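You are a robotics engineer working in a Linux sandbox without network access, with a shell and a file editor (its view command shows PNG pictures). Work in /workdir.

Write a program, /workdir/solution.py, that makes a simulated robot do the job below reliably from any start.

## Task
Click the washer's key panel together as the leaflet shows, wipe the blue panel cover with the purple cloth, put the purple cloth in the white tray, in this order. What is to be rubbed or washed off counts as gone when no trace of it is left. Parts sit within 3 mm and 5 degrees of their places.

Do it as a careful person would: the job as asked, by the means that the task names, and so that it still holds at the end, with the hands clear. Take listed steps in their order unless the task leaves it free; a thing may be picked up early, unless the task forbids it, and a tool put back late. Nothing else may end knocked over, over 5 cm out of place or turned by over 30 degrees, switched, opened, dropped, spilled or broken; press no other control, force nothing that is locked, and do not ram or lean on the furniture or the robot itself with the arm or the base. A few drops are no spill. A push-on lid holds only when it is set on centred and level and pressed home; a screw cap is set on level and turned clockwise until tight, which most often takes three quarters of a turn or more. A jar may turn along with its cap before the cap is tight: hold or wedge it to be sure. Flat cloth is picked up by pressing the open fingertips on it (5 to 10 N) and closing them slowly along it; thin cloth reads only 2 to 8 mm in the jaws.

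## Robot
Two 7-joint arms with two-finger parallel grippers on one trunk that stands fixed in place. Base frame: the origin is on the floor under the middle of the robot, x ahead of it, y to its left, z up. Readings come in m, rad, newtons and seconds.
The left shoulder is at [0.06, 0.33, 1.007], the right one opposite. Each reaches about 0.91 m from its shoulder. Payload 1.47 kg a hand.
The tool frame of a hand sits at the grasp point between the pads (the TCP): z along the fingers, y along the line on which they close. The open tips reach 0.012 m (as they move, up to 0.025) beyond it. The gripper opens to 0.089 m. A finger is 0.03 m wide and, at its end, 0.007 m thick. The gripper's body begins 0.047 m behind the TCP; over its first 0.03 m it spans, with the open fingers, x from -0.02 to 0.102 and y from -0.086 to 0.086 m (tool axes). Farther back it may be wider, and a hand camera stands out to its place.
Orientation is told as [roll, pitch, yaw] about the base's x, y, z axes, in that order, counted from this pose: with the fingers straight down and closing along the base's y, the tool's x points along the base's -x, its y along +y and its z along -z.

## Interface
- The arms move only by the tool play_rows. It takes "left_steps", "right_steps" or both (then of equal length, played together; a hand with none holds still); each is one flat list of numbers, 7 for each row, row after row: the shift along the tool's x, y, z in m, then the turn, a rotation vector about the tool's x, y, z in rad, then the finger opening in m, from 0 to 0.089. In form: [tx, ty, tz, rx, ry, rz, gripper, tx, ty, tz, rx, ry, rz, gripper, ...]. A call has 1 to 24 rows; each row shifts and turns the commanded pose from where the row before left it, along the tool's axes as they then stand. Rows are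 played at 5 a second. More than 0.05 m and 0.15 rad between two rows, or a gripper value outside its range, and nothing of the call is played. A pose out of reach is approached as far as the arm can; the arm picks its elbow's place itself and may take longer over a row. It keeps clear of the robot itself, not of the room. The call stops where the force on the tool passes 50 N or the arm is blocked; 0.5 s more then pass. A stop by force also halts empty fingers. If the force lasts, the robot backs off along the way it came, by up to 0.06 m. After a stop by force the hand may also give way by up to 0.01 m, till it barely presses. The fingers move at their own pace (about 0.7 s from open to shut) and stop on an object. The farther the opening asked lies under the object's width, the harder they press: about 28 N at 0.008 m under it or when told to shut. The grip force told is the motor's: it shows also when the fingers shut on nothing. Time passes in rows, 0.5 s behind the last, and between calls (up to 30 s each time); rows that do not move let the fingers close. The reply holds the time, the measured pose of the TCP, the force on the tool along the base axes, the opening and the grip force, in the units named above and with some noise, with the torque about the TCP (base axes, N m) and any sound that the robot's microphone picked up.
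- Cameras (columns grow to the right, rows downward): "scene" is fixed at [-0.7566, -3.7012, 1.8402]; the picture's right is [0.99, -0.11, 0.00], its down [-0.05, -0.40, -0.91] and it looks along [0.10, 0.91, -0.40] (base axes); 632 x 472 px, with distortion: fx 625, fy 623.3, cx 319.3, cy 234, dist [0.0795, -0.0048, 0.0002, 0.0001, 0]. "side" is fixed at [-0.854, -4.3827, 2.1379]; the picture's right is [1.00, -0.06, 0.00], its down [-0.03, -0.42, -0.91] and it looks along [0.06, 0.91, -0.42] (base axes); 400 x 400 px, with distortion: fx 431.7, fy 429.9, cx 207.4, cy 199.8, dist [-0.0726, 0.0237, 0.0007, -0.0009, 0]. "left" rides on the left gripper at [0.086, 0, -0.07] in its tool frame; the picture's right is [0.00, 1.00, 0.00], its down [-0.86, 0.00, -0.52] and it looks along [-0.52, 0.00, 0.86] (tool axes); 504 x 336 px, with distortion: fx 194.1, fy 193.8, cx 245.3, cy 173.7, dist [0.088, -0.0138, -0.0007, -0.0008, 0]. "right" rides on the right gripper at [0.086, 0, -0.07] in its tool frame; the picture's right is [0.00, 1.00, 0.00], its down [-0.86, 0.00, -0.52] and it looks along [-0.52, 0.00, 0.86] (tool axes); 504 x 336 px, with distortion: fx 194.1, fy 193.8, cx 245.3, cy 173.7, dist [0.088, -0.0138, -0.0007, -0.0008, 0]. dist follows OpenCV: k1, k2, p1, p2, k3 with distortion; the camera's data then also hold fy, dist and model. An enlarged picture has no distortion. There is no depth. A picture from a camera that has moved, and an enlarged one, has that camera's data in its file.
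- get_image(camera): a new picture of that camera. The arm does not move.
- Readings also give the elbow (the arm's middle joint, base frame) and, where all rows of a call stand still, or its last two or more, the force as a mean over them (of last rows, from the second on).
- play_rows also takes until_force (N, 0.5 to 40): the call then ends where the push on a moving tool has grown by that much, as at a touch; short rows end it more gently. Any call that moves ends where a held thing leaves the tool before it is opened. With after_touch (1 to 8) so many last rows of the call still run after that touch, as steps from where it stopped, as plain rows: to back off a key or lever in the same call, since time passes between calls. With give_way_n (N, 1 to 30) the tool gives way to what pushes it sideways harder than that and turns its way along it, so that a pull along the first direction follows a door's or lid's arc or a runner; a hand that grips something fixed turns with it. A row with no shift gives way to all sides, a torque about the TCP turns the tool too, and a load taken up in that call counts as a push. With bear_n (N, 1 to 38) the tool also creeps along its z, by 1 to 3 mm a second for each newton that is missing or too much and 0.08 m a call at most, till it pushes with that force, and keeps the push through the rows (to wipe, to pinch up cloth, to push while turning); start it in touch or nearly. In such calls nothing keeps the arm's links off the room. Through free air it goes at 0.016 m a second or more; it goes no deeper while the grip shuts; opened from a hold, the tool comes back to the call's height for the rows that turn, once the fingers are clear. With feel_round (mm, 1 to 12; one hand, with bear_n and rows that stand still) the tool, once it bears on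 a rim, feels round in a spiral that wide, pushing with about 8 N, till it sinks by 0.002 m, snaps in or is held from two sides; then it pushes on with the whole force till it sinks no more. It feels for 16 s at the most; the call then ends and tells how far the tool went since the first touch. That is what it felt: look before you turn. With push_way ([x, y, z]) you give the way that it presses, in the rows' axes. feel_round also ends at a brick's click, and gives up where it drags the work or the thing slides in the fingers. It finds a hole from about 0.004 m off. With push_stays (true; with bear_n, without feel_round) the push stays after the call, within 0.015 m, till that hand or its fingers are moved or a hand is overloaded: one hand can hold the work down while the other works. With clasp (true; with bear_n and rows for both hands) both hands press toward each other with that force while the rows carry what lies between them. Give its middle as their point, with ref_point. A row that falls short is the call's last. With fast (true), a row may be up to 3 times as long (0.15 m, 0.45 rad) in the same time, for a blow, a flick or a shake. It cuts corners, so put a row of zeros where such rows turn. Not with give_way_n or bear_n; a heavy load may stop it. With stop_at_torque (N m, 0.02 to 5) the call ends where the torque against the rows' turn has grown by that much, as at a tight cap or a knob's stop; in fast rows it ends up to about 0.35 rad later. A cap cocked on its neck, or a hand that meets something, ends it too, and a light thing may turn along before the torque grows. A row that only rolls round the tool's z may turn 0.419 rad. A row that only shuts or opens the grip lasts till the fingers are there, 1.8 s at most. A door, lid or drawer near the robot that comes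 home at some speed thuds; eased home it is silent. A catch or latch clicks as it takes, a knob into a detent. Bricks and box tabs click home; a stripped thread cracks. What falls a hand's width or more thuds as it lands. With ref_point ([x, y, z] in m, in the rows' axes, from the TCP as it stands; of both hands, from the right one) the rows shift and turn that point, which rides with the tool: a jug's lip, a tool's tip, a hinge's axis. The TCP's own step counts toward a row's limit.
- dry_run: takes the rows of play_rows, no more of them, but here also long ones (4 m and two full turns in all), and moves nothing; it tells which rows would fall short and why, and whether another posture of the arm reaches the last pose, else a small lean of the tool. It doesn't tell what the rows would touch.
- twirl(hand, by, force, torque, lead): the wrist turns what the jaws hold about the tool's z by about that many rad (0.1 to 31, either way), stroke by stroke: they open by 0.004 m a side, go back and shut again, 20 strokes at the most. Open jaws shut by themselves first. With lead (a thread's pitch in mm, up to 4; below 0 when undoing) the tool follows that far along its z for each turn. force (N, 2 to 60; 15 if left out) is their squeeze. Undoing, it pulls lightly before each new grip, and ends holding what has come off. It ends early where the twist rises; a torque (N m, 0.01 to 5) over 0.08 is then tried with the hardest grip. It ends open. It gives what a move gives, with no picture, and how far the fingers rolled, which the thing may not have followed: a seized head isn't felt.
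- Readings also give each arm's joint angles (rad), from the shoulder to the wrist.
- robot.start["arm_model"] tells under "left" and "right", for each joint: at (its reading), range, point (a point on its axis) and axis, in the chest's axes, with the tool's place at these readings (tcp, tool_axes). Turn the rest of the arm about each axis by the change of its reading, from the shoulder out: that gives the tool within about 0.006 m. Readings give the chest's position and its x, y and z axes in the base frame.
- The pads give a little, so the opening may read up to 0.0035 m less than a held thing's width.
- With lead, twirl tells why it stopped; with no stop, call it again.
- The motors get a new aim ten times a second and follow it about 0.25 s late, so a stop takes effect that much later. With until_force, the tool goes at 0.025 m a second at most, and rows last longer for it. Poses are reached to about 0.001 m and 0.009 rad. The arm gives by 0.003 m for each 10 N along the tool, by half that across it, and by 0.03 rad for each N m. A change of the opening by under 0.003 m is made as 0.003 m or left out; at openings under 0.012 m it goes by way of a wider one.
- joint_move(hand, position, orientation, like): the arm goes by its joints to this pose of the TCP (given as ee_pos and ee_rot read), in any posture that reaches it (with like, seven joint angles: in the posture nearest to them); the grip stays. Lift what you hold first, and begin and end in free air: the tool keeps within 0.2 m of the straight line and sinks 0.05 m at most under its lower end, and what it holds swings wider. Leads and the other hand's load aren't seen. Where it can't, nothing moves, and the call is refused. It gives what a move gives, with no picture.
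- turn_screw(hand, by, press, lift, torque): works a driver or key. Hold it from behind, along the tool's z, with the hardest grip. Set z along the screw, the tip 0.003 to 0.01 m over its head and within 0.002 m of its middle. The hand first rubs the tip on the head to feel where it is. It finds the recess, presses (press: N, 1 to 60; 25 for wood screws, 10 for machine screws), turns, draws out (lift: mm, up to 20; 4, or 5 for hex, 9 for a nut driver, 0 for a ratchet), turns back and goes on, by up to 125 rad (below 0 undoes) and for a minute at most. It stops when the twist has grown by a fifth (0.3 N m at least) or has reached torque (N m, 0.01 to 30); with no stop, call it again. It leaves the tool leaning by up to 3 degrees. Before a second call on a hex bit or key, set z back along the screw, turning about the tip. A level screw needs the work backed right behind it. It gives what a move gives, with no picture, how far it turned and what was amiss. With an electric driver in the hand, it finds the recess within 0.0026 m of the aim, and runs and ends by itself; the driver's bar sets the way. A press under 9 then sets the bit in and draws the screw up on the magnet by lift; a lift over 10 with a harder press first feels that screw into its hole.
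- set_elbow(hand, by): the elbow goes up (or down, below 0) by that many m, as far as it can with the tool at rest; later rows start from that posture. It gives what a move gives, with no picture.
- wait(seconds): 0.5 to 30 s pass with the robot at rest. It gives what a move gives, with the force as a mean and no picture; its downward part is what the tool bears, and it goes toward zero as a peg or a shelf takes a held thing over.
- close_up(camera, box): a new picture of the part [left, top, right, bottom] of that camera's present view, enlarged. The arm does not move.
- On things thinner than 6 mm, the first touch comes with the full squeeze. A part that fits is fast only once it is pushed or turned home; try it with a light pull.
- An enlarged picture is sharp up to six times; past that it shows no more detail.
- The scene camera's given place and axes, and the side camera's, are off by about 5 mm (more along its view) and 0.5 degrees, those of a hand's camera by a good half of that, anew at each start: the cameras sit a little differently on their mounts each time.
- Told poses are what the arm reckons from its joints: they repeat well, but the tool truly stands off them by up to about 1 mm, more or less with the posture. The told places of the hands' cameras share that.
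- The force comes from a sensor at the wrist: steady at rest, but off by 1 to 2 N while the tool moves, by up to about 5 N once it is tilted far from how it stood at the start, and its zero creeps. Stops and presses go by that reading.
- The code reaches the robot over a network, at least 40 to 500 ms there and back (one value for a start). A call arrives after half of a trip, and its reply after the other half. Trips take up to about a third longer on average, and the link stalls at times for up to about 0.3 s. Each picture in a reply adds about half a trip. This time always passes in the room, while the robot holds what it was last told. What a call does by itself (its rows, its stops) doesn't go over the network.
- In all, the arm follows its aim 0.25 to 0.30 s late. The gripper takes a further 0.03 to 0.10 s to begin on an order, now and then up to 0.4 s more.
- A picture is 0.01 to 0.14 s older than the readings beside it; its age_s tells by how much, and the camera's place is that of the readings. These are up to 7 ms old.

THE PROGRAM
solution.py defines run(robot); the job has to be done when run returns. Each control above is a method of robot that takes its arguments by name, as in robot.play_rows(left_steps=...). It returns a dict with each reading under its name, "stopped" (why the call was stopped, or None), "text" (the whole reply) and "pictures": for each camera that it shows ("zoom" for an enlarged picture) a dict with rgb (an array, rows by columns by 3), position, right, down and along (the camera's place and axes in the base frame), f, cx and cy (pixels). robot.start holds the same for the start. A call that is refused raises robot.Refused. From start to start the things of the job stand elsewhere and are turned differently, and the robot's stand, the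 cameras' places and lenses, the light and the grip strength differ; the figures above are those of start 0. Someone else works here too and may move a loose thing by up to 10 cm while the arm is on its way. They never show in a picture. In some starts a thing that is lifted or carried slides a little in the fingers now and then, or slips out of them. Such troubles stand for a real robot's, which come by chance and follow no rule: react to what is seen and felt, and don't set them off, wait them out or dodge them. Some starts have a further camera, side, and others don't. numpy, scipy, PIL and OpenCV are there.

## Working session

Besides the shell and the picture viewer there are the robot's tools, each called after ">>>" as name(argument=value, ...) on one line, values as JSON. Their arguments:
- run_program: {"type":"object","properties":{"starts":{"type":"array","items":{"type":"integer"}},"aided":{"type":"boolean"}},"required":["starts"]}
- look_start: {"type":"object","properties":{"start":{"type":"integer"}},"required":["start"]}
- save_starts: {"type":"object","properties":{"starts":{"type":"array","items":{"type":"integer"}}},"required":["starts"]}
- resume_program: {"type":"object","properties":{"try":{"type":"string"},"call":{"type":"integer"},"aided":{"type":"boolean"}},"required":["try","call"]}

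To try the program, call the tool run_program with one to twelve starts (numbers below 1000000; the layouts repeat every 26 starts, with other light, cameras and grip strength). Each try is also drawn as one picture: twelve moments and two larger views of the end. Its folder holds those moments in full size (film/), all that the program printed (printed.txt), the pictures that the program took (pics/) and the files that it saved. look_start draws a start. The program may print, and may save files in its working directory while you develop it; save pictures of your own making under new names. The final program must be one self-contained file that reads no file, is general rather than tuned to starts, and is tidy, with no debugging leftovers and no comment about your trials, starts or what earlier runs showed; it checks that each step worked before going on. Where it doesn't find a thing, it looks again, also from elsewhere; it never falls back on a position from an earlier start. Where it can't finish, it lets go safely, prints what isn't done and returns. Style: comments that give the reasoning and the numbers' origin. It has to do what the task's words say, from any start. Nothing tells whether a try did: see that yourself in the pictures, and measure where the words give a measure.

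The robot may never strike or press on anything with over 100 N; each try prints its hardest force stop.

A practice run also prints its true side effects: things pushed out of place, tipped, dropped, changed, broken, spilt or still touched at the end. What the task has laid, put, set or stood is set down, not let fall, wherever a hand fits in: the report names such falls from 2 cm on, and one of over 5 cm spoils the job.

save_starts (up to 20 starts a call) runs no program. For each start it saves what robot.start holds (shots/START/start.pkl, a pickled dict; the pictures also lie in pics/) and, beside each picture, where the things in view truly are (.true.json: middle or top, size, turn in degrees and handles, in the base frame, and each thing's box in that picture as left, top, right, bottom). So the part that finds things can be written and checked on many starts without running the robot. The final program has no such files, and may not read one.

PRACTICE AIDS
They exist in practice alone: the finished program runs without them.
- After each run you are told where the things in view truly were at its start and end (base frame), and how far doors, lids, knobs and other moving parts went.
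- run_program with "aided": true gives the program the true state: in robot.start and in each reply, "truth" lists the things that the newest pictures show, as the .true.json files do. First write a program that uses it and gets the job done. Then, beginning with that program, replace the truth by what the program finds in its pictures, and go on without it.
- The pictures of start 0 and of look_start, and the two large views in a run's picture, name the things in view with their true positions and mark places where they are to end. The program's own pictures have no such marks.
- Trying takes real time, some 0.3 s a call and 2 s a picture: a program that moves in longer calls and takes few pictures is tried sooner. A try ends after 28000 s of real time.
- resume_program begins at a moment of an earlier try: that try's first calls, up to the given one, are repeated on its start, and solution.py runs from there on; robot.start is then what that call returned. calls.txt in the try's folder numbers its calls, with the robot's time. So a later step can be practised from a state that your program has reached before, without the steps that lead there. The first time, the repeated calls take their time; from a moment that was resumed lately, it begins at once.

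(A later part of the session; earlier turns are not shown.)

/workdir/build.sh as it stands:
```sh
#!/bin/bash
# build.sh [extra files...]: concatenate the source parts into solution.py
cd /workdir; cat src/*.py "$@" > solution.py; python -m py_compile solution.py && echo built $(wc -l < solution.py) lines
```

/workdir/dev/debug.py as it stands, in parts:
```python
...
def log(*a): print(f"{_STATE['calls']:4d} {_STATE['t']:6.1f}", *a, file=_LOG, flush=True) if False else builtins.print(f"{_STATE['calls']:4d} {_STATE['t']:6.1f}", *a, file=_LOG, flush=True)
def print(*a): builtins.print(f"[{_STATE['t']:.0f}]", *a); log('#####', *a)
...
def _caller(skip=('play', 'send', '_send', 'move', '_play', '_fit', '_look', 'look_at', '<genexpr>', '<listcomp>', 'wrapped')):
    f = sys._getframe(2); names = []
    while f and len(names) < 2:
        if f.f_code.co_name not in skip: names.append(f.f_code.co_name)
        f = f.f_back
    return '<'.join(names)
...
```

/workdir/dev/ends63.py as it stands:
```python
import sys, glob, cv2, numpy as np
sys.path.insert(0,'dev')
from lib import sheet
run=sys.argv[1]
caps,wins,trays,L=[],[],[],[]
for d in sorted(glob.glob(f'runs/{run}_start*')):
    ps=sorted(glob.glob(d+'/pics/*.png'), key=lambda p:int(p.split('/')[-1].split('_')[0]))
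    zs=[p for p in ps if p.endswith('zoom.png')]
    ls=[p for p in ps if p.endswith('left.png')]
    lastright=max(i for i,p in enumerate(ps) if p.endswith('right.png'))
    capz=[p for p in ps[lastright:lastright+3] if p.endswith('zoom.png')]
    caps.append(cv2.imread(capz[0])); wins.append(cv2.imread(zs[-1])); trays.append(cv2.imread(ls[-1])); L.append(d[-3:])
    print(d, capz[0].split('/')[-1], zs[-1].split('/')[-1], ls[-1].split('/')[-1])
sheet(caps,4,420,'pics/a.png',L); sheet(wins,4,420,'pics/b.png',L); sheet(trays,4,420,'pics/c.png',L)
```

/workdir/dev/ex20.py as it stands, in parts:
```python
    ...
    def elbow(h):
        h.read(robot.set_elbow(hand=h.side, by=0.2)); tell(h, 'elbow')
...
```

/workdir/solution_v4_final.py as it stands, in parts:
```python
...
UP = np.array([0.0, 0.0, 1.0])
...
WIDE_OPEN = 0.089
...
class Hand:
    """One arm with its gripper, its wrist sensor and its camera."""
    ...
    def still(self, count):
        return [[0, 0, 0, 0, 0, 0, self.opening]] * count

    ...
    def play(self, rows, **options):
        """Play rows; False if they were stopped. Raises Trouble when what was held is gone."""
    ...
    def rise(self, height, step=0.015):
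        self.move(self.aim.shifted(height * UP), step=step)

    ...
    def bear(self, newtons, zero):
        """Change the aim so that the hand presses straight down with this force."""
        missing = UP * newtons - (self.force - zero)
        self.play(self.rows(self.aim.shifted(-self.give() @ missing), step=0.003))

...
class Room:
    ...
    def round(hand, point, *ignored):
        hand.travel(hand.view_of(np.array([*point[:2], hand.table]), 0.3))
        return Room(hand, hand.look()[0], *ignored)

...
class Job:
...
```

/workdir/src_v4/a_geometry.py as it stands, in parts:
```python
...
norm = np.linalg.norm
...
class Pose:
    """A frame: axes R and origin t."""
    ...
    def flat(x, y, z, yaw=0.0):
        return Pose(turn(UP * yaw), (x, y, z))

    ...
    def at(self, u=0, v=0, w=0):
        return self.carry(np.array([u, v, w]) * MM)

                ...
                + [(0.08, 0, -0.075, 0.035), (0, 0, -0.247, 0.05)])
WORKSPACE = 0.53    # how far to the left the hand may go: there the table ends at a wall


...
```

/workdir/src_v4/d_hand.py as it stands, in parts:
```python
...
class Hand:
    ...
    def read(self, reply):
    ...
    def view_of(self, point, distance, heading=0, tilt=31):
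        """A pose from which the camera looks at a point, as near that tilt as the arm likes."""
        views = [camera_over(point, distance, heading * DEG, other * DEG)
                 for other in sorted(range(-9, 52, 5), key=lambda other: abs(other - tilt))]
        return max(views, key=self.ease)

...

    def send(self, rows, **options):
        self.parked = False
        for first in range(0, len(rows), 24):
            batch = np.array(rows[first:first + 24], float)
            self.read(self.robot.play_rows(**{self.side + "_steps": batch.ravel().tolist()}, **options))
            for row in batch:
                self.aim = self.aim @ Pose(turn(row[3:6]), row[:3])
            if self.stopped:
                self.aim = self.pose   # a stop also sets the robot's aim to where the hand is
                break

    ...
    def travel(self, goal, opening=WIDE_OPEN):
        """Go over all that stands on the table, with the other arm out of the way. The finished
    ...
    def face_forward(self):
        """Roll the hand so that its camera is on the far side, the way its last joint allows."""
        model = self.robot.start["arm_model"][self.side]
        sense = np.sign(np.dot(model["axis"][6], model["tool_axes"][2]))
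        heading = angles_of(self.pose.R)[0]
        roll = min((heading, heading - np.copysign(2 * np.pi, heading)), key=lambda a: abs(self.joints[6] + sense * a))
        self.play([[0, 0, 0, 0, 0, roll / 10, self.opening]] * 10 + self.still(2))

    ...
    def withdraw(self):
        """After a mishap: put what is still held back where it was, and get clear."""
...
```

>>> run_program(starts=[127], aided=true)

```text
start 127: the program ran to its end; ended at 274 s after 203 calls; force stops 0; side effects: none; picture: runs/065_start127/film.png
truly, at the start (base frame, m): green circuit board middle [0.644, 0.061, 0.747], turned -90.0 degrees; black display block middle [0.741, -0.273, 0.746], turned -69.0 degrees; blue panel cover middle [0.554, 0.114, 0.747], turned -93.0 degrees; silver key cap middle [0.682, -0.162, 0.75], turned -171.0 degrees; silver key cap middle [0.555, -0.154, 0.75], turned 165.0 degrees; silver key cap middle [0.686, -0.356, 0.75], turned 165.0 degrees; silver key cap middle [0.655, -0.209, 0.75], turned 159.0 degrees; red key cap middle [0.555, -0.223, 0.75], turned 150.0 degrees; green key cap middle [0.661, -0.295, 0.75], turned -149.0 degrees; purple cloth middle [0.62, 0.382, 0.743], its own corners [[0.53, 0.426, 0.742], [0.531, 0.425, 0.745], [0.71, 0.421, 0.745], [0.709, 0.424, 0.742]], 56% lying open; panel tray top [0.86, 0.385, 0.744], turned -90.0 degrees
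truly, at the end (base frame, m): green circuit board middle [0.644, 0.061, 0.747], turned -90.0 degrees; black display block middle [0.741, -0.273, 0.746], turned -69.0 degrees; blue panel cover middle [0.554, 0.114, 0.747], turned -93.0 degrees; silver key cap middle [0.682, -0.162, 0.75], turned -171.0 degrees; silver key cap middle [0.555, -0.154, 0.75], turned 165.0 degrees; silver key cap middle [0.686, -0.356, 0.75], turned 165.0 degrees; silver key cap middle [0.655, -0.209, 0.75], turned 159.0 degrees; red key cap middle [0.555, -0.223, 0.75], turned 150.0 degrees; green key cap middle [0.661, -0.295, 0.75], turned -149.0 degrees; purple cloth middle [0.62, 0.382, 0.743], its own corners [[0.53, 0.426, 0.742], [0.531, 0.425, 0.745], [0.71, 0.421, 0.745], [0.709, 0.424, 0.742]], 56% lying open; panel tray top [0.86, 0.385, 0.744], turned -90.0 degrees; beige panel shell middle [0.76, 0.05, 0.764], turned -90.0 degrees; leaflet middle [0.967, -0.028, 0.873], turned -104.0 degrees
min j6 0.57 q [0.895, 0.443, -0.164, 1.89, -0.328, 0.567, 1.009]
park+detour (0.554, 0.114) survey q [0.363, 0.115, 0.126, 2.117, -0.564, 0.494, 0.923]
    -80 31 elbow [0.28, 0.29, 0.29, 0.3, 0.3, 0.3, 0.34, 0.34] min j6 0.49 q [-0.318, 0.353, 0.691, 2.168, 0.548, 0.494, -1.545]
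    -40 1 elbow [0.31, 0.28, 0.26, 0.26] min j6 0.46 q [0.344, 0.482, 0.197, 1.737, -0.112, 0.918, -0.119]
    0 21 elbow [0.27, 0.26, 0.26, 0.26] min j6 0.43 q [0.618, 0.25, -0.063, 2.185, -0.428, 0.428, 0.93]
park+detour (0.54, 0.14) survey q [0.473, 0.115, 0.017, 2.117, -0.538, 0.487, 0.911]
    -80 31 elbow [0.28, 0.28, 0.29, 0.3, 0.3, 0.3, 0.33, 0.33] min j6 0.56 q [-0.169, 0.25, 0.482, 2.225, 0.731, 0.564, -1.716]
    -40 1 elbow [0.31, 0.29, 0.27, 0.27] min j6 0.47 q [0.37, 0.396, 0.127, 1.862, -0.058, 0.867, -0.178]
    0 21 elbow [0.27, 0.28, 0.27, 0.27] min j6 0.4 q [0.621, 0.18, -0.099, 2.281, -0.433, 0.396, 0.904]
park+detour (0.55, 0.0) survey q [0.518, 0.113, -0.03, 2.114, -0.529, 0.487, 0.908]
    -80 31 elbow [0.27, 0.27, 0.27, 0.26, 0.26, 0.26, 0.3, 0.3] min j6 0.4 q [-0.014, 0.471, 0.611, 2.026, 0.394, 0.4, -1.236]
    -40 1 elbow [0.26, 0.23, 0.2, 0.2] min j6 0.47 q [0.628, 0.677, 0.061, 1.412, -0.044, 1.031, 0.0]
    0 21 elbow [0.2, 0.2, 0.2, 0.2] min j6 0.55 q [0.972, 0.449, -0.246, 1.899, -0.279, 0.553, 0.984]
park+order (0.554, 0.114) survey q [0.377, 0.115, 0.113, 2.112, -0.567, 0.496, 0.937]
    0 21 elbow [0.27, 0.27] min j6 0.45 q [0.412, 0.253, 0.145, 2.176, -0.531, 0.452, 0.997]
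    -40 1 elbow [0.28, 0.28, 0.28, 0.28] min j6 0.56 q [0.185, 0.506, 0.386, 1.733, -0.227, 0.93, -0.038]
    -80 31 elbow [0.3, 0.33, 0.38, 0.38] min j6 0.43 q [-0.572, 0.454, 0.951, 2.19, 0.274, 0.436, -1.351]
park+order (0.54, 0.14) survey q [0.11, 0.126, 0.389, 2.11, -0.618, 0.51, 0.967]
    0 21 elbow [0.3, 0.3] min j6 0.44 q [0.136, 0.195, 0.389, 2.267, -0.62, 0.442, 1.035]
    -40 1 elbow [0.3, 0.31, 0.31, 0.31] min j6 0.54 q [-0.037, 0.464, 0.588, 1.854, -0.316, 0.899, -0.002]
    -80 31 elbow [0.33, 0.37, 0.43, 0.43] min j6 0.42 q [-0.862, 0.55, 1.178, 2.272, -0.01, 0.421, -1.189]
park+order (0.55, 0.0) survey q [0.068, 0.126, 0.431, 2.108, -0.627, 0.508, 0.974]
    0 21 elbow [0.28, 0.25, 0.25] min j6 0.62 q [0.347, 0.483, 0.45, 1.861, -0.747, 0.686, 1.278]
    -40 1 elbow [0.26, 0.26, 0.25, 0.25] min j6 0.76 q [0.197, 0.801, 0.693, 1.386, -0.536, 1.124, 0.264]
    -80 31 elbow [0.29, 0.34, 0.39, 0.39] min j6 0.44 q [-0.485, 0.81, 1.103, 2.009, -0.586, 0.443, -0.55]
```

```bash
cd /workdir; head -18 runs/065_start127/printed.txt; cp solution_v4_final.py solution.py; cat dev/ex20.py
```

```text
start q [-0.586, -0.257, 0.482, 2.211, 0.129, 1.159, -0.168]
as is (0.554, 0.114) survey q [-0.349, 0.176, 0.869, 2.094, -0.752, 0.56, 1.056]
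   TROUBLE the left arm was stopped: stopped in row 3 (left hand): the arm was blocked (forearm on something outside); the commanded pose is now the measured one [(0.34, 1.07), (0.35, 0.99), (0.37, 0.92), (0.4, 0.9), (0.41, 0.9), (0.47, 0.61)]
park (0.554, 0.114) survey q [0.157, 0.131, 0.342, 2.098, -0.613, 0.52, 0.967]
    -80 31 elbow [0.29, 0.29, 0.3, 0.31, 0.32, 0.36, 0.36] min j6 0.46 q [-0.478, 0.412, 0.855, 2.176, 0.391, 0.459, -1.433]
    -40 1 elbow [0.32, 0.29, 0.27, 0.27] min j6 0.45 q [0.26, 0.492, 0.295, 1.738, -0.173, 0.92, -0.072]
    0 21 elbow [0.27, 0.27, 0.27, 0.27] min j6 0.44 q [0.515, 0.25, 0.04, 2.182, -0.482, 0.438, 0.96]
park (0.54, 0.14) survey q [0.387, 0.12, 0.108, 2.107, -0.567, 0.501, 0.937]
    -80 31 elbow [0.28, 0.29, 0.3, 0.3, 0.31, 0.33, 0.33] min j6 0.54 q [-0.276, 0.267, 0.597, 2.231, 0.675, 0.541, -1.674]
    -40 1 elbow [0.31, 0.29, 0.27, 0.27] min j6 0.46 q [0.305, 0.401, 0.199, 1.861, -0.094, 0.867, -0.148]
    0 21 elbow [0.28, 0.28, 0.28, 0.28] min j6 0.39 q [0.548, 0.18, -0.028, 2.283, -0.466, 0.393, 0.927]
park (0.55, 0.0) survey q [0.456, 0.113, 0.033, 2.117, -0.55, 0.487, 0.922]
    -80 31 elbow [0.28, 0.28, 0.27, 0.27, 0.26, 0.31, 0.31] min j6 0.38 q [-0.099, 0.499, 0.698, 2.033, 0.288, 0.38, -1.166]
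    -40 1 elbow [0.27, 0.23, 0.2, 0.2] min j6 0.47 q [0.576, 0.682, 0.134, 1.407, -0.096, 1.042, 0.026]
    0 21 elbow [0.21, 0.21, 0.2, 0.2] min j6 0.57 q [0.895, 0.443, -0.164, 1.89, -0.328, 0.567, 1.009]
park+detour (0.554, 0.114) survey q [0.363, 0.115, 0.126, 2.117, -0.564, 0.494, 0.923]
    -80 31 elbow [0.28, 0.29, 0.29, 0.3, 0.3, 0.3, 0.34, 0.34] min j6 0.49 q [-0.318, 0.353, 0.691, 2.168, 0.548, 0.494, -1.545]
    -40 1 elbow [0.31, 0.28, 0.26, 0.26] min j6 0.46 q [0.344, 0.482, 0.197, 1.737, -0.112, 0.918, -0.119]
def run(robot):
    job = Job(robot)
    def tell(h, what): builtins.print(what, h.side, 't', _STATE['t'], np.round(h.joints, 2), np.round(h.reply[h.side + '_elbow'], 3), (h.pose.t*1000).round(1), np.degrees(angles_of(h.pose.R)).round(1), [l for l in h.reply['text'].split('\n') if not l.startswith(('left_', 'right_', 'chest', 'time', 'head pan'))])
    def elbow(h):
        h.read(robot.set_elbow(hand=h.side, by=0.2)); tell(h, 'elbow')
    def jm(h, p, like):
        h.read(robot.joint_move(hand=h.side, position=p, orientation=[0, 0, np.pi], like=like)); h.aim = h.pose; tell(h, 'jm')
    for h in (job.left, job.right): h.face_forward()
    for h in (job.right, job.left):
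        h.park(); tell(h, 'park')
        p = np.array([0.59, 0.033 - (0.13 if h is job.right else 0.06), 0.754])
        for rep in range(2):
            for heading, tilt in ((-80, 31), (-40, 1), (0, 21), (40, 1), (80, 31)):
                h.travel(h.view_of(p, 0.2, heading, tilt)); tell(h, 'view')
                if rep: elbow(h)
            h.park(); tell(h, 'park')
            elbow(h)
            jm(h, [0.56, 0.28*h.outward, 0.96], [0, 0.1, 0, 2.0, 0, 1.1, 0])
            h.park(); tell(h, 'park')
```

```bash
cd /workdir; python3 - <<'E'
p='src/d_hand.py'; s=open(p).read()
old='''    def send(self, rows, **options):
        self.parked = False
        for first in range(0, len(rows), 24):
            batch = np.array(rows[first:first + 24], float)
            self.read(self.robot.play_rows(**{self.side + "_steps": batch.ravel().tolist()}, **options))
'''
new='''    def make_elbow_room(self, rows):
        """How many of the rows may go in one call. As the hand turns, the arm may swing its elbow
        out by up to 0.2 m a radian: the left one is lifted back in before that comes to the wall."""
        swings = 0.2 * np.cumsum(norm(rows[:24, 3:6], axis=1))
        if swings[-1] > 0.01 and self.elbow[1] > ELBOW_ROOM - 0.05:
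            self.read(self.robot.set_elbow(hand=self.side, by=0.05))
        return max((swings < max(ELBOW_ROOM - self.elbow[1], 0.01)).sum(), 1)

    def send(self, rows, **options):
        self.parked, rows = False, np.array(rows, float)
        while len(rows):
            batch, rows = np.split(rows, [self.make_elbow_room(rows)])
            self.read(self.robot.play_rows(**{self.side + "_steps": batch.ravel().tolist()}, **options))
'''
assert old in s; open(p,'w').write(s.replace(old,new))
p='src/a_geometry.py'; s=open(p).read()
old='''WORKSPACE = 0.53    # how far to the left the hand may go: there the table ends at a wall
'''
new=old+'''ELBOW_ROOM = 0.45   # the same for the elbow's middle, round which the arm is some 0.08 m thick
'''
assert old in s; open(p,'w').write(s.replace(old,new))
E
cat > dev/e61.py <<'E'

TRACE = []
class Spy:
    def __init__(s, r): s._r = r
    def __getattr__(s, n):
        v = getattr(s._r, n)
        if n in ('start', 'Refused') or not callable(v): return v
        def w(**k):
            r = v(**k)
            if n == 'set_elbow': TRACE.append(f"UP->{r['left_elbow'][1]:.2f} q={np.round(r['left_joint angles'],1)} {r['stopped']} {[l for l in r['text'].splitlines() if not l.startswith(('left_','right_','chest','time'))]} p={r['left_ee_pos']}")
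            elif 'left_steps' in k: TRACE.append(f"{len(k['left_steps'])//7}:{r['left_elbow'][1]:.2f}")
            return r
        return w
def run(robot):
    job = Job(Spy(robot)); h = job.left
    for hand in (job.left, job.right): hand.face_forward()
    print('start q', h.joints)
    for variant, cx, cy in (('as is', 0.554, 0.114), ('order', 0.54, 0.14), ('order', 0.54, 0.14), ('order', 0.54, 0.2), ('order', 0.52, 0.25)):
        cover = Pose.flat(cx, cy, 0.74, -np.pi / 2)
        try:
            h.travel(h.view_of(np.array([0.62, 0.08, 0.74]), 0.32))
            print(variant, (cx, cy), 'survey q', h.joints)
            for heading, tilt in ((-80, 31), (-40, 1)) if 'order' not in variant else ((0, 21), (-40, 1), (-80, 31)):
                view = h.view_of(cover.at(60, 0, 14), 0.2, heading, tilt)
                TRACE.clear()
                h.travel(view)
                print('   ', heading, tilt, *TRACE, 'q', h.joints, 'goal', view.t.round(4))
        except Trouble as t:
            print('   TROUBLE', t, TRACE); h.withdraw()
E
./build.sh dev/e61.py
```

```text
built 1906 lines
```

>>> run_program(starts=[127], aided=true)

```text
start 127: the program ran to its end; ended at 87 s after 46 calls; force stops 0; side effects: none; picture: runs/066_start127/film.png
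truly, at the start (base frame, m): green circuit board middle [0.644, 0.061, 0.747], turned -90.0 degrees; black display block middle [0.741, -0.273, 0.746], turned -69.0 degrees; blue panel cover middle [0.554, 0.114, 0.747], turned -93.0 degrees; silver key cap middle [0.682, -0.162, 0.75], turned -171.0 degrees; silver key cap middle [0.555, -0.154, 0.75], turned 165.0 degrees; silver key cap middle [0.686, -0.356, 0.75], turned 165.0 degrees; silver key cap middle [0.655, -0.209, 0.75], turned 159.0 degrees; red key cap middle [0.555, -0.223, 0.75], turned 150.0 degrees; green key cap middle [0.661, -0.295, 0.75], turned -149.0 degrees; purple cloth middle [0.62, 0.382, 0.743], its own corners [[0.53, 0.426, 0.742], [0.531, 0.425, 0.745], [0.71, 0.421, 0.745], [0.709, 0.424, 0.742]], 56% lying open; panel tray top [0.86, 0.385, 0.744], turned -90.0 degrees
truly, at the end (base frame, m): green circuit board middle [0.644, 0.061, 0.747], turned -90.0 degrees; black display block middle [0.741, -0.273, 0.746], turned -69.0 degrees; blue panel cover middle [0.554, 0.114, 0.747], turned -93.0 degrees; silver key cap middle [0.682, -0.162, 0.75], turned -171.0 degrees; silver key cap middle [0.555, -0.154, 0.75], turned 165.0 degrees; silver key cap middle [0.686, -0.356, 0.75], turned 165.0 degrees; silver key cap middle [0.655, -0.209, 0.75], turned 159.0 degrees; red key cap middle [0.555, -0.223, 0.75], turned 150.0 degrees; green key cap middle [0.661, -0.295, 0.75], turned -149.0 degrees; purple cloth middle [0.62, 0.382, 0.743], its own corners [[0.53, 0.426, 0.742], [0.531, 0.425, 0.745], [0.71, 0.421, 0.745], [0.709, 0.424, 0.742]], 56% lying open; panel tray top [0.86, 0.385, 0.744], turned -90.0 degrees; beige panel shell middle [0.76, 0.05, 0.764], turned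 -90.0 degrees; white tray middle [0.86, 0.385, 0.755], turned -90.0 degrees
start q [-0.586, -0.257, 0.482, 2.211, 0.127, 1.159, -0.169]
as is (0.554, 0.114) survey q [-0.349, 0.185, 0.874, 2.089, -0.764, 0.571, 1.066]
    -80 31 5:0.35 3:0.37 3:0.39 2:0.40 UP->0.30 q=[ 0.   0.3  0.4  2.  -0.   0.7 -0.8] None ['head pan, tilt: [0.012, 0.74]'] p=[0.5518, 0.0901, 0.8607] 8:0.34 q [-0.349, 0.361, 0.721, 2.168, 0.52, 0.492, -1.527] goal [0.5475 0.0906 0.8497]
    -40 1 5:0.30 7:0.26 q [0.328, 0.483, 0.215, 1.735, -0.124, 0.92, -0.108] goal [0.566  0.044  0.8555]
order (0.54, 0.14) survey q [0.48, 0.112, 0.007, 2.119, -0.539, 0.482, 0.916]
    0 21 6:0.28 q [0.487, 0.18, 0.033, 2.283, -0.497, 0.396, 0.956] goal [0.52   0.08   0.8547]
    -40 1 11:0.28 q [0.255, 0.414, 0.257, 1.848, -0.127, 0.883, -0.129] goal [0.552  0.07   0.8555]
    -80 31 8:0.33 4:0.34 q [-0.374, 0.284, 0.696, 2.236, 0.639, 0.52, -1.653] goal [0.5335 0.1166 0.8497]
order (0.54, 0.14) survey q [0.333, 0.115, 0.157, 2.115, -0.576, 0.49, 0.941]
    0 21 6:0.29 q [0.347, 0.183, 0.175, 2.276, -0.546, 0.417, 0.986] goal [0.52   0.08   0.8547]
    -40 1 11:0.29 q [0.138, 0.422, 0.386, 1.859, -0.195, 0.878, -0.086] goal [0.552  0.07   0.8555]
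    -80 31 8:0.35 4:0.36 q [-0.565, 0.34, 0.892, 2.246, 0.482, 0.487, -1.536] goal [0.5335 0.1166 0.8497]
order (0.54, 0.2) survey q [0.223, 0.122, 0.274, 2.107, -0.6, 0.508, 0.96]
    0 21 6:0.30 q [0.148, 0.105, 0.25, 2.391, -0.489, 0.347, 0.826] goal [0.52   0.14   0.8547]
    -40 1 7:0.31 4:0.31 q [0.009, 0.344, 0.403, 1.972, -0.169, 0.834, -0.195] goal [0.552  0.13   0.8555]
    -80 31 7:0.35 5:0.37 q [-0.649, 0.276, 0.836, 2.267, 0.572, 0.585, -1.714] goal [0.5335 0.1766 0.8497]
order (0.52, 0.25) survey q [0.159, 0.122, 0.337, 2.108, -0.607, 0.506, 0.96]
    0 21 7:0.31 q [0.023, 0.035, 0.291, 2.449, -0.248, 0.405, 0.532] goal [0.5088 0.19   0.8561]
    -40 1 6:0.32 4:0.32 q [-0.026, 0.227, 0.342, 2.119, -0.098, 0.792, -0.321] goal [0.532  0.18   0.8555]
    -80 31 6:0.33 6:0.34 q [-0.396, 0.14, 0.449, 2.327, 0.757, 0.714, -1.943] goal [0.5135 0.2266 0.8497]
```

```bash
cd /workdir; cat runs/066_start127/printed.txt | cut -c1-700; cp solution_v4_final.py solution.py
```

```text
start q [-0.586, -0.257, 0.482, 2.211, 0.127, 1.159, -0.169]
as is (0.554, 0.114) survey q [-0.349, 0.185, 0.874, 2.089, -0.764, 0.571, 1.066]
    -80 31 5:0.35 3:0.37 3:0.39 2:0.40 UP->0.30 q=[ 0.   0.3  0.4  2.  -0.   0.7 -0.8] None ['head pan, tilt: [0.012, 0.74]'] p=[0.5518, 0.0901, 0.8607] 8:0.34 q [-0.349, 0.361, 0.721, 2.168, 0.52, 0.492, -1.527] goal [0.5475 0.0906 0.8497]
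    -40 1 5:0.30 7:0.26 q [0.328, 0.483, 0.215, 1.735, -0.124, 0.92, -0.108] goal [0.566  0.044  0.8555]
order (0.54, 0.14) survey q [0.48, 0.112, 0.007, 2.119, -0.539, 0.482, 0.916]
    0 21 6:0.28 q [0.487, 0.18, 0.033, 2.283, -0.497, 0.396, 0.956] goal [0.52   0.08   0.8547]
    -40 1 11:0.28 q [0.255, 0.414, 0.257, 1.848, -0.127, 0.883, -0.129] goal [0.552  0.07   0.8555]
    -80 31 8:0.33 4:0.34 q [-0.374, 0.284, 0.696, 2.236, 0.639, 0.52, -1.653] goal [0.5335 0.1166 0.8497]
order (0.54, 0.14) survey q [0.333, 0.115, 0.157, 2.115, -0.576, 0.49, 0.941]
    0 21 6:0.29 q [0.347, 0.183, 0.175, 2.276, -0.546, 0.417, 0.986] goal [0.52   0.08   0.8547]
    -40 1 11:0.29 q [0.138, 0.422, 0.386, 1.859, -0.195, 0.878, -0.086] goal [0.552  0.07   0.8555]
    -80 31 8:0.35 4:0.36 q [-0.565, 0.34, 0.892, 2.246, 0.482, 0.487, -1.536] goal [0.5335 0.1166 0.8497]
order (0.54, 0.2) survey q [0.223, 0.122, 0.274, 2.107, -0.6, 0.508, 0.96]
    0 21 6:0.30 q [0.148, 0.105, 0.25, 2.391, -0.489, 0.347, 0.826] goal [0.52   0.14   0.8547]
    -40 1 7:0.31 4:0.31 q [0.009, 0.344, 0.403, 1.972, -0.169, 0.834, -0.195] goal [0.552  0.13   0.8555]
    -80 31 7:0.35 5:0.37 q [-0.649, 0.276, 0.836, 2.267, 0.572, 0.585, -1.714] goal [0.5335 0.1766 0.8497]
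order (0.52, 0.25) survey q [0.159, 0.122, 0.337, 2.108, -0.607, 0.506, 0.96]
    0 21 7:0.31 q [0.023, 0.035, 0.291, 2.449, -0.248, 0.405, 0.532] goal [0.5088 0.19   0.8561]
    -40 1 6:0.32 4:0.32 q [-0.026, 0.227, 0.342, 2.119, -0.098, 0.792, -0.321] goal [0.532  0.18   0.8555]
    -80 31 6:0.33 6:0.34 q [-0.396, 0.14, 0.449, 2.327, 0.757, 0.714, -1.943] goal [0.5135 0.2266 0.8497]
```

```bash
cd /workdir; python3 dev/ends63.py 064 >/dev/null; python3 - <<'E'
import cv2, numpy as np
a,b,c=[cv2.imread(f'/workdir/pics/{k}.png') for k in 'abc']
cv2.imwrite('/workdir/pics/d.png', np.vstack([cv2.resize(x,None,fx=.8,fy=.8,interpolation=cv2.INTER_AREA) for x in (a,b,c)]))
E
grep -n "" runs/064_start129/calls.txt | sed -n 400,445p | awk '{printf "%s %s | ", $2, $4}'; echo; grep -E "press_home|feel_for" runs/062_start109/log.txt | tail -9 | cut -c1-190
```

```text
709.2 play_rows | 710.2 play_rows | 714.0 play_rows | 715.3 play_rows | 717.1 play_rows | 718.9 play_rows | 720.7 play_rows | 722.9 play_rows | 724.5 play_rows | 726.3 play_rows | 726.5 get_image | 726.9 close_up | 729.6 play_rows | 729.8 get_image | 732.1 play_rows | 732.4 get_image | 732.7 close_up | 734.6 play_rows | 734.9 get_image | 735.3 close_up | 737.8 play_rows | 739.8 play_rows | 740.9 play_rows | 742.7 play_rows | 747.7 play_rows | 747.9 get_image | 748.2 close_up | 748.6 close_up | 750.6 play_rows | 752.8 play_rows | 754.3 play_rows | 756.5 play_rows | 758.5 play_rows | 759.4 play_rows | 763.3 play_rows | 764.7 play_rows | 766.3 play_rows | 767.9 play_rows | 769.9 play_rows | 770.1 get_image | 770.5 close_up | 772.2 play_rows | 774.3 joint_move | 777.0 play_rows | 777.3 get_image | 788.6 play_rows | 
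 395  738.7 R travel<feel_for n=6 p=[ 762.9 -114.3  826.9] a=[-0. 24.  0.] d=[-0.3  0.5  0.2] gap=0.0 F=[-0.4 -0.3 -0.6] q=[-0.1  0.9  0.6  1.3 -0.9  0.7  0.8] e=-0.32
 396  739.9 R feel_for<press_home n=1 p=[ 762.9 -114.3  826.8] a=[-0. 24.  0.] d=[-0.1  0.2  0. ] gap=0.0 F=[ 0.  -0.1 -0.7] q=[-0.1  0.9  0.6  1.3 -0.9  0.7  0.8] e=-0.32
 397  743.5 R touch<feel_for n=22 p=[ 763.2 -114.6  817. ] a=[ 0.1 24.   0. ] d=[0. 0. 0.] gap=0.0 F=[-0.2 -0.1  0.2] q=[-0.1  0.9  0.6  1.3 -0.9  0.7  0.8] e=-0.32 stopped in row 13
 398  745.1 R feel_for<press_home n=3 p=[ 763.2 -114.6  817. ] a=[ 0.1 24.   0. ] d=[0. 0. 0.] gap=0.0 F=[ 0.   0.  -0.1] q=[-0.1  0.9  0.6  1.3 -0.9  0.7  0.8] e=-0.32
 399  747.0 R bear<press_home n=5 p=[ 763.  -114.4  816.7] a=[ 0.  24.3  0. ] d=[1.2 0.6 4.1] gap=0.0 F=[-0.1 -0.4  4. ] q=[-0.1  0.9  0.6  1.3 -0.9  0.7  0.8] e=-0.32
 400  749.0 R bear<press_home n=5 p=[ 762.5 -114.6  816.1] a=[-0.  24.5  0.1] d=[2.2 1.  7.8] gap=0.0 F=[ 0.1 -0.2  7.1] q=[-0.1  0.9  0.6  1.4 -0.9  0.7  0.8] e=-0.32
 401  751.0 R bear<press_home n=5 p=[ 761.9 -114.7  815.2] a=[-0.1 24.9  0.2] d=[ 3.2  1.5 12.1] gap=0.0 F=[ 0.9 -0.3 11.4] q=[-0.1  0.9  0.6  1.4 -0.9  0.7  0.9] e=-0.32 heard: snap
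 402  753.6 R bear<press_home n=8 p=[ 762.7 -115.1  815.6] a=[ 0.  24.1  0.1] d=[-0.2  0.2  1.2] gap=0.0 F=[-0.1  0.9  1.7] q=[-0.1  0.9  0.6  1.3 -0.9  0.7  0.8] e=-0.32
 403  755.4 R rise<press_home n=4 p=[ 762.6 -115.4  828.6] a=[ 0.1 24.   0. ] d=[-0.3 -0.1 -0.8] gap=0.0 F=[-0.2 -0.1 -0.7] q=[-0.1  0.9  0.6  1.3 -0.9  0.7  0.8] e=-0.32
```

View /workdir/pics/d.png

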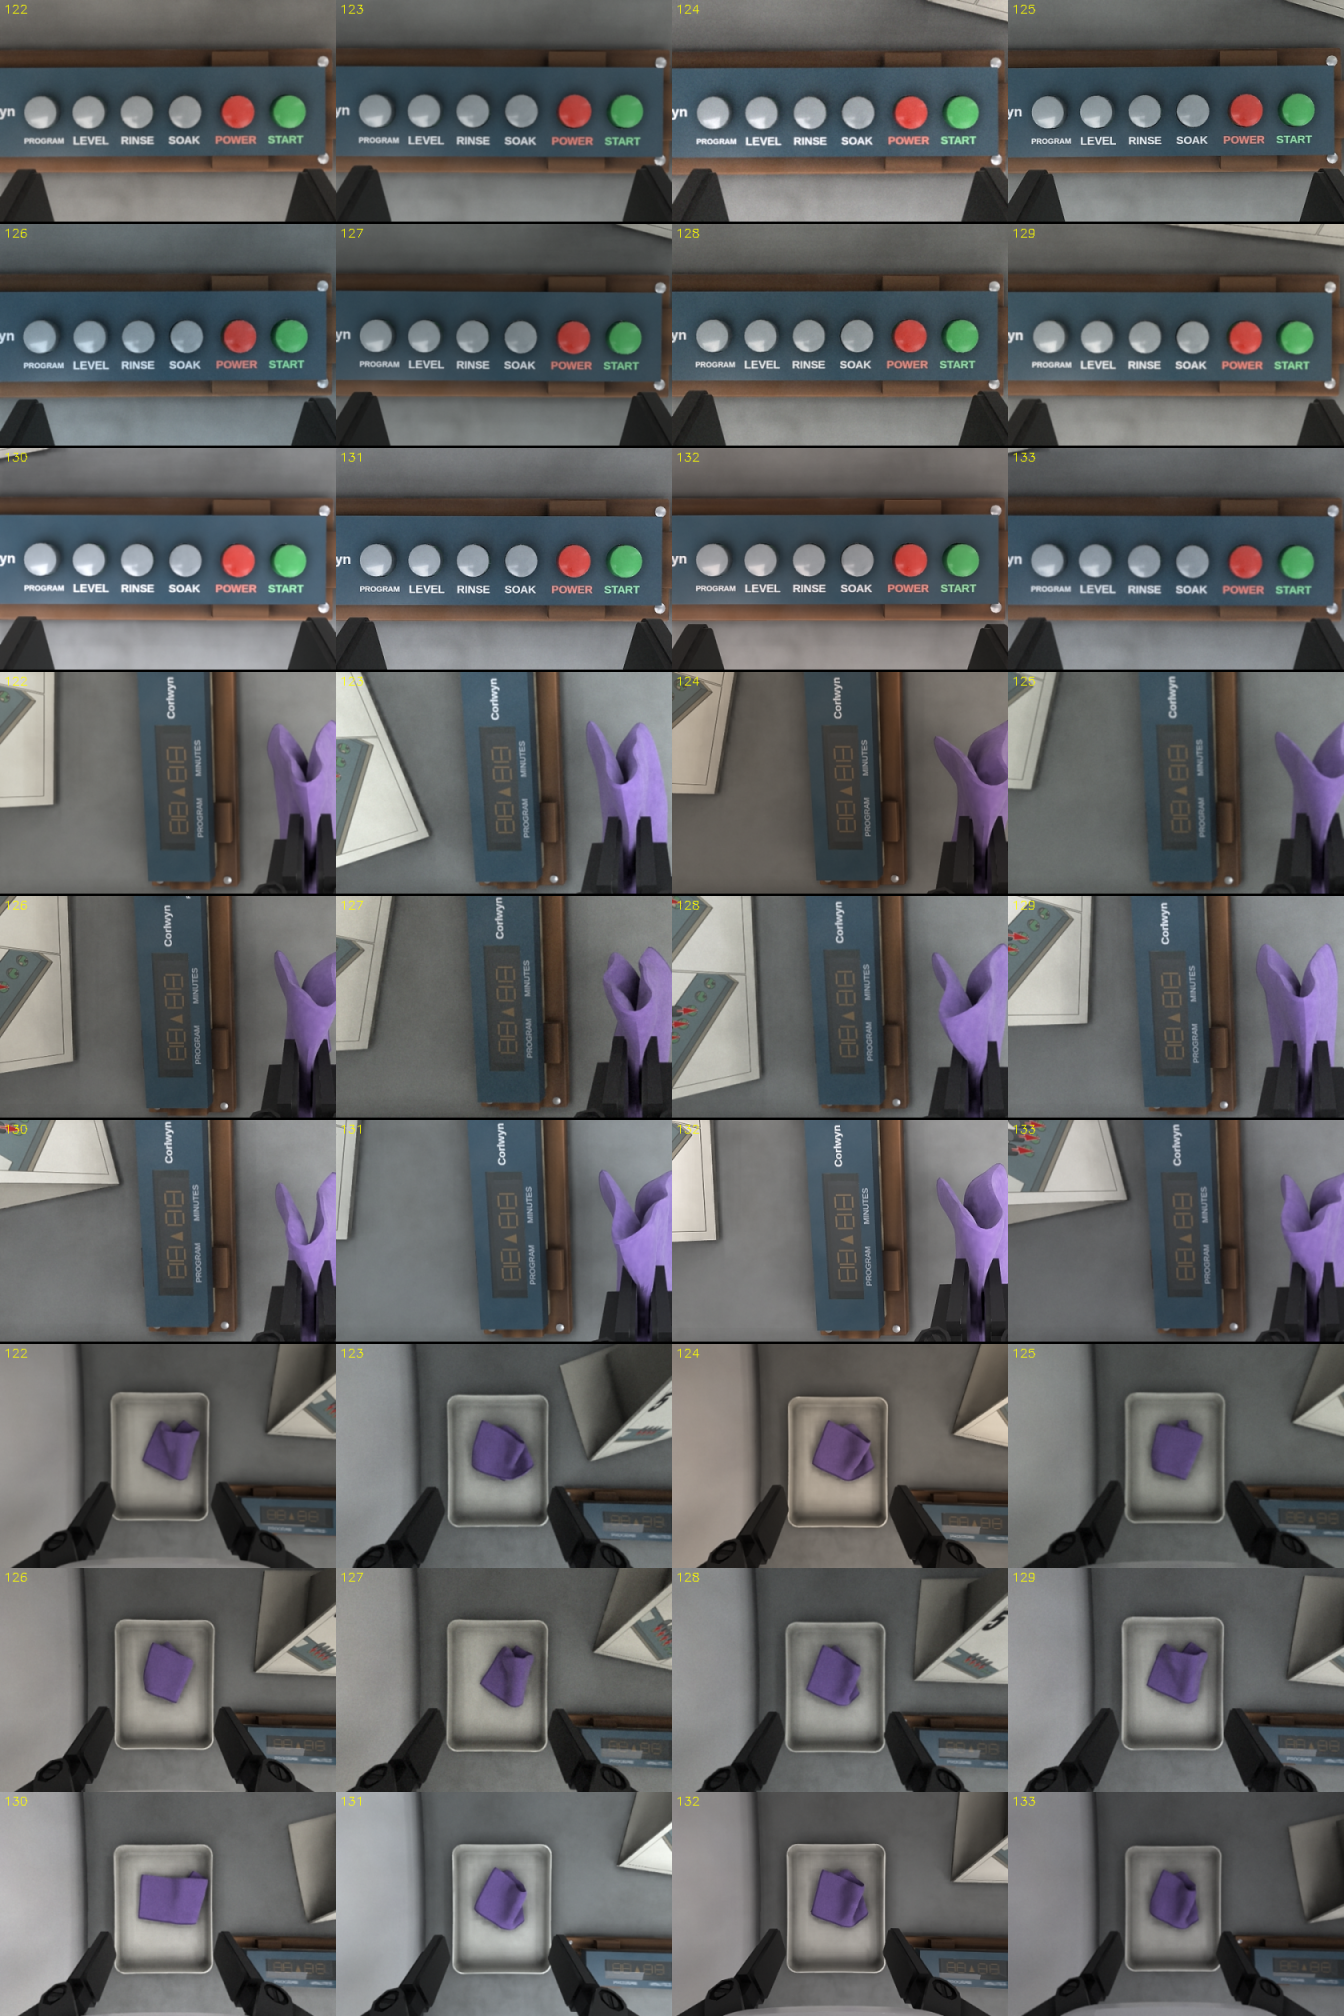

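```bash
cd /workdir; grep -E " (750.6|752.8|754.3|756.5|758.5|759.4|763.3|764.7|766.3) " runs/064_start129/calls.txt; cat > dev/e62.py <<'E'

def run(robot):
    def tell(what, r): print(what, r['time'], r['right_ee_pos'], r['right_wrist_force'], r['right_finger_gap'], [l for l in r['text'].splitlines() if not l.startswith(('left_', 'right_', 'chest', 'time', 'head'))])
    tell('start', robot.start)
    h = Hand(robot, 'right'); h.opening = 0
    read0 = h.read
    def read(r): read0(r); tell('call', r)
    h.read = read
    h.play(h.still(3)); zero = h.force * [1, 1, 0]
    for n in (5, 9, 13, 17, 21, 1): h.bear(n, zero)
    h.rise(0.015); h.opening = WIDE_OPEN; h.rise(0.05)
    r = robot.get_image(camera='right')
    for t in r.get('truth', []):
        if 'cap' in str(t) : print(t)
E
./build.sh dev/e62.py
# how often does a press end without any force step, in the runs with logs?
python3 - <<'E'
import glob,re,collections
c=collections.Counter()
for f in sorted(glob.glob('/workdir/runs/0[4-6]*/log.txt')):
    for l in open(f):
        if 'snap' in l and 'heard' in l:
            m=re.match(r'\s*(\d+)\s+[\d.]+ (\w) (\S+)',l); c[m[2],m[3]]+=1
            if m[3]!='bear<press_home': print(f.split('/')[3], re.sub(r' q=\[[^]]*\]','',l)[:200].rstrip())
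print(c)
E
```

```text
428 750.6 s play_rows
429 752.8 s play_rows
430 754.3 s play_rows
431 756.5 s play_rows
432 758.5 s play_rows
433 759.4 s play_rows
434 763.3 s play_rows
435 764.7 s play_rows
436 766.3 s play_rows
built 1891 lines
042_start68  409  656.1 R touch<feel_for n=22 p=[763.1 -51.9 816.4] a=[ 0.  24.3  0. ] d=[0. 0. 0.] gap=0.0 F=[-0.1  0.1  0.3] e=-0.26 heard: snap stopped in row 12
042_start71  598 1158.9 R touch<feel_for n=22 p=[763.  -50.6 817.2] a=[ 0.2 24.2 -0.2] d=[0. 0. 0.] gap=0.0 F=[-0.3  0.6  0.1] e=-0.26 heard: snap stopped in row 13
042_start71  647 1235.4 R feel_for<press_home n=3 p=[763.2 -83.8 817.1] a=[-0.  24.  -0.1] d=[-0.7 -0.4  0.3] gap=0.0 F=[-0.5  0.3  0.3] e=-0.30 heard: snap
049_start81  259  472.6 R touch<feel_for n=22 p=[764.   11.2 816.8] a=[ 0.2 24.  -0.2] d=[0. 0. 0.] gap=0.0 F=[0.4 0.1 0.9] e=-0.21 heard: snap stopped in row 14
049_start84  247  414.8 R touch<feel_for n=22 p=[762.4  39.8 817.4] a=[-0.  24.2  0.1] d=[0. 0. 0.] gap=0.0 F=[ 0.1 -0.4  0.7] e=-0.20 heard: snap stopped in row 13
053_start93  622 1584.0 R touch<feel_for n=22 p=[763.5   9.5 816.8] a=[-0.2 24.1  0.2] d=[0. 0. 0.] gap=0.0 F=[ 0.4 -1.9 -0.6] e=-0.19 heard: snap stopped in row 14
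053_start95  393  591.9 R touch<feel_for n=22 p=[764.2  40.2 817. ] a=[ 0.1 24.2 -0.2] d=[0. 0. 0.] gap=0.0 F=[-0.2 -0.5  0.8] e=-0.20 heard: snap stopped in row 15
062_start102  267  412.1 R touch<feel_for n=22 p=[763.3  40.  816.8] a=[-0.1 23.9 -0.1] d=[0. 0. 0.] gap=0.0 F=[-0.6 -1.1  0.4] e=-0.20 heard: snap stopped in row 12
062_start105  320  456.3 R touch<feel_for n=22 p=[764.4 -49.6 816.5] a=[ 0.  24.1 -0.1] d=[0. 0. 0.] gap=0.0 F=[0.7 0.9 1.4] e=-0.27 heard: snap stopped in row 14
062_start106  257  362.3 R touch<feel_for n=22 p=[764.3  38.5 818.7] a=[-0.2 23.8  0.2] d=[0. 0. 0.] gap=0.0 F=[ 1.2 -0.1  1.4] e=-0.20 heard: snap stopped in row 14
062_start107  255  420.2 R touch<feel_for n=22 p=[762.8  10.5 817. ] a=[ 0. 24.  0.] d=[0. 0. 0.] gap=0.0 F=[ 0.  -0.3  1.1] e=-0.23 heard: snap stopped in row 14
Counter({('R', 'bear<press_home'): 218, ('L', 'bear<press_home'): 85, ('R', 'touch<feel_for'): 10, ('R', 'feel_for<press_home'): 1})
```

>>> resume_program(try="064_start129", call=434, aided=true)

```text
start 129: the program ran to its end; ended at 781 s after 10 calls; force stops 0; side effects: none; picture: runs/067_start129/film.png
truly, at the start (base frame, m): green circuit board middle [0.646, 0.048, 0.747], turned -90.0 degrees; black display block middle [0.761, -0.28, 0.746], turned -60.0 degrees; blue panel cover middle [0.555, 0.109, 0.747], turned -92.0 degrees; silver key cap middle [0.532, -0.235, 0.75], turned 170.0 degrees; silver key cap middle [0.698, -0.202, 0.75], turned -169.0 degrees; silver key cap middle [0.714, -0.372, 0.75], turned -175.0 degrees; silver key cap middle [0.619, -0.283, 0.75], turned 179.0 degrees; red key cap middle [0.614, -0.234, 0.75], turned -153.0 degrees; green key cap middle [0.667, -0.264, 0.75],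 turned -146.0 degrees; purple cloth middle [0.62, 0.382, 0.743], its own corners [[0.53, 0.426, 0.742], [0.531, 0.425, 0.745], [0.71, 0.421, 0.745], [0.709, 0.424, 0.742]], 56% lying open; panel tray top [0.86, 0.385, 0.744], turned -90.0 degrees
truly, at the end (base frame, m): green circuit board middle [0.759, 0.05, 0.767], turned -90.0 degrees; black display block middle [0.759, 0.155, 0.769], turned -90.0 degrees; blue panel cover middle [0.759, 0.05, 0.772], turned -90.0 degrees; silver key cap middle [0.759, -0.05, 0.778], turned -154.0 degrees; silver key cap middle [0.759, 0.01, 0.778], turned -155.0 degrees; silver key cap middle [0.759, 0.04, 0.778], turned 170.0 degrees; silver key cap middle [0.759, -0.02, 0.778], turned -154.0 degrees; red key cap middle [0.759, -0.083, 0.778], turned -122.0 degrees; green key cap middle [0.759, -0.115, 0.779], turned -117.0 degrees; purple cloth middle [0.62, 0.382, 0.743], its own corners [[0.53, 0.426, 0.742], [0.531, 0.425, 0.745], [0.71, 0.421, 0.745], [0.709, 0.424, 0.742]], 56% lying open; panel tray top [0.86, 0.385, 0.744], turned -90.0 degrees; leaflet middle [0.938, -0.054, 0.873], turned -97.0 degrees; beige panel shell middle [0.759, 0.05, 0.764], turned -90.0 degrees; white tray middle [0.86, 0.385, 0.755], turned -90.0 degrees
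start 763.3 [0.7625, -0.1154, 0.8164] [-0.5, 0.2, 1.5] 0.0 ["right joints allow a turn about the tool's z of: [3.142, -4.014]", 'heard: snap', "stopped in row 16 (right hand): the force on the tool changed by as much as was asked; the commanded pose now lies on the row's line, as far along as the tool got"]
call 764.7 [0.7625, -0.1152, 0.8164] [-0.5, 0.4, 1.1] 0.0 ["right joints allow a turn about the tool's z of: [3.142, -4.014]"]
call 766.5 [0.7622, -0.1155, 0.8162] [-0.4, 0.8, 4.8] 0.0 ["right joints allow a turn about the tool's z of: [3.142, -4.014]"]
call 768.2 [0.7621, -0.1156, 0.816] [-0.4, 0.5, 8.7] 0.0 ["right joints allow a turn about the tool's z of: [3.142, -4.014]"]
call 770.0 [0.762, -0.1156, 0.8159] [-0.8, 0.3, 12.9] 0.0 ["right joints allow a turn about the tool's z of: [3.142, -4.014]"]
call 771.8 [0.7617, -0.1154, 0.816] [1.1, 0.9, 16.3] 0.0 ["right joints allow a turn about the tool's z of: [3.142, -4.014]"]
call 773.6 [0.7617, -0.1154, 0.8159] [-1.2, 0.2, 20.6] 0.0 ["right joints allow a turn about the tool's z of: [3.142, -4.014]"]
call 776.4 [0.7623, -0.1153, 0.8164] [-0.4, 0.7, 3.5] 0.0 ["right joints allow a turn about the tool's z of: [3.142, -4.014]"]
call 778.0 [0.7623, -0.1148, 0.8303] [-0.1, 0.3, 0.6] 0.0 ["right joints allow a turn about the tool's z of: [3.142, -4.014]"]
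call 780.1 [0.7623, -0.1148, 0.8802] [-0.3, 0.7, 0.9] 0.0888 ["right joints allow a turn about the tool's z of: [3.142, -3.84]"]
{'name': 'silver key cap', 'centre': [0.759, -0.05, 0.778], 'size': [0.02, 0.02, 0.02], 'yaw': -154.0, 'tilt': 0, 'foot_top_z': [0.768, 0.788]}
{'name': 'silver key cap', 'centre': [0.759, 0.01, 0.778], 'size': [0.02, 0.02, 0.02], 'yaw': -155.0, 'tilt': 0, 'foot_top_z': [0.768, 0.788]}
{'name': 'silver key cap', 'centre': [0.759, 0.04, 0.778], 'size': [0.02, 0.02, 0.02], 'yaw': 170.0, 'tilt': 0, 'foot_top_z': [0.768, 0.788]}
{'name': 'silver key cap', 'centre': [0.759, -0.02, 0.778], 'size': [0.02, 0.02, 0.02], 'yaw': -154.0, 'tilt': 0, 'foot_top_z': [0.768, 0.788]}
{'name': 'red key cap', 'centre': [0.759, -0.083, 0.778], 'size': [0.02, 0.02, 0.02], 'yaw': -122.0, 'tilt': 0, 'foot_top_z': [0.768, 0.788]}
{'name': 'green key cap', 'centre': [0.759, -0.115, 0.779], 'size': [0.02, 0.02, 0.02], 'yaw': -117.0, 'tilt': 0, 'foot_top_z': [0.769, 0.789]}
```

```bash
cd /workdir; cat > dev/e63.py <<'E'

_read1 = Hand.read
_MAX = dict(e=0, ups=0, leant=0)
def _read2(self, r):
    _read1(self, r)
    if self.side == 'left':
        _MAX['e'] = max(_MAX['e'], self.elbow[1])
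        if self.elbow[1] > 0.39: log('ELBOW', round(self.elbow[1], 3), _caller())
    if 'leant' in r['text'] or 'blocked' in r['text']: _MAX['leant'] += 1; log('LEANT', [l for l in r['text'].splitlines() if 'leant' in l or 'blocked' in l])
    if sys._getframe(1).f_code.co_name == 'make_elbow_room': _MAX['ups'] += 1; log('ELBOW UP ->', round(self.elbow[1], 3))
Hand.read = _read2
_run1 = run
_print1 = print
def print(*a):
    if str(a[0]).startswith('Done'): log('#####', *a); _MAX['done'] = _MAX.get('done', 0) + 1
    else: _print1(*a)
def run(robot):
    _run1(robot); builtins.print(_MAX)
E
./build.sh dev/debug.py dev/e63.py; diff <(cat src/*.py) solution_v4_final.py
```

```text
built 1969 lines
142d141
< ELBOW_ROOM = 0.45   # the same for the elbow's middle, round which the arm is some 0.08 m thick
689,696d687
<     def make_elbow_room(self, rows):
<         """How many of the rows may go in one call. As the hand turns, the arm may swing its elbow
<         out by up to 0.2 m a radian: the left one is lifted back in before that comes to the wall."""
<         swings = 0.2 * np.cumsum(norm(rows[:24, 3:6], axis=1))
<         if swings[-1] > 0.01 and self.elbow[1] > ELBOW_ROOM - 0.05:
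<             self.read(self.robot.set_elbow(hand=self.side, by=0.05))
<         return max((swings < max(ELBOW_ROOM - self.elbow[1], 0.01)).sum(), 1)
< 
698,700c689,691
<         self.parked, rows = False, np.array(rows, float)
<         while len(rows):
<             batch, rows = np.split(rows, [self.make_elbow_room(rows)])
---
>         self.parked = False
>         for first in range(0, len(rows), 24):
>             batch = np.array(rows[first:first + 24], float)
```

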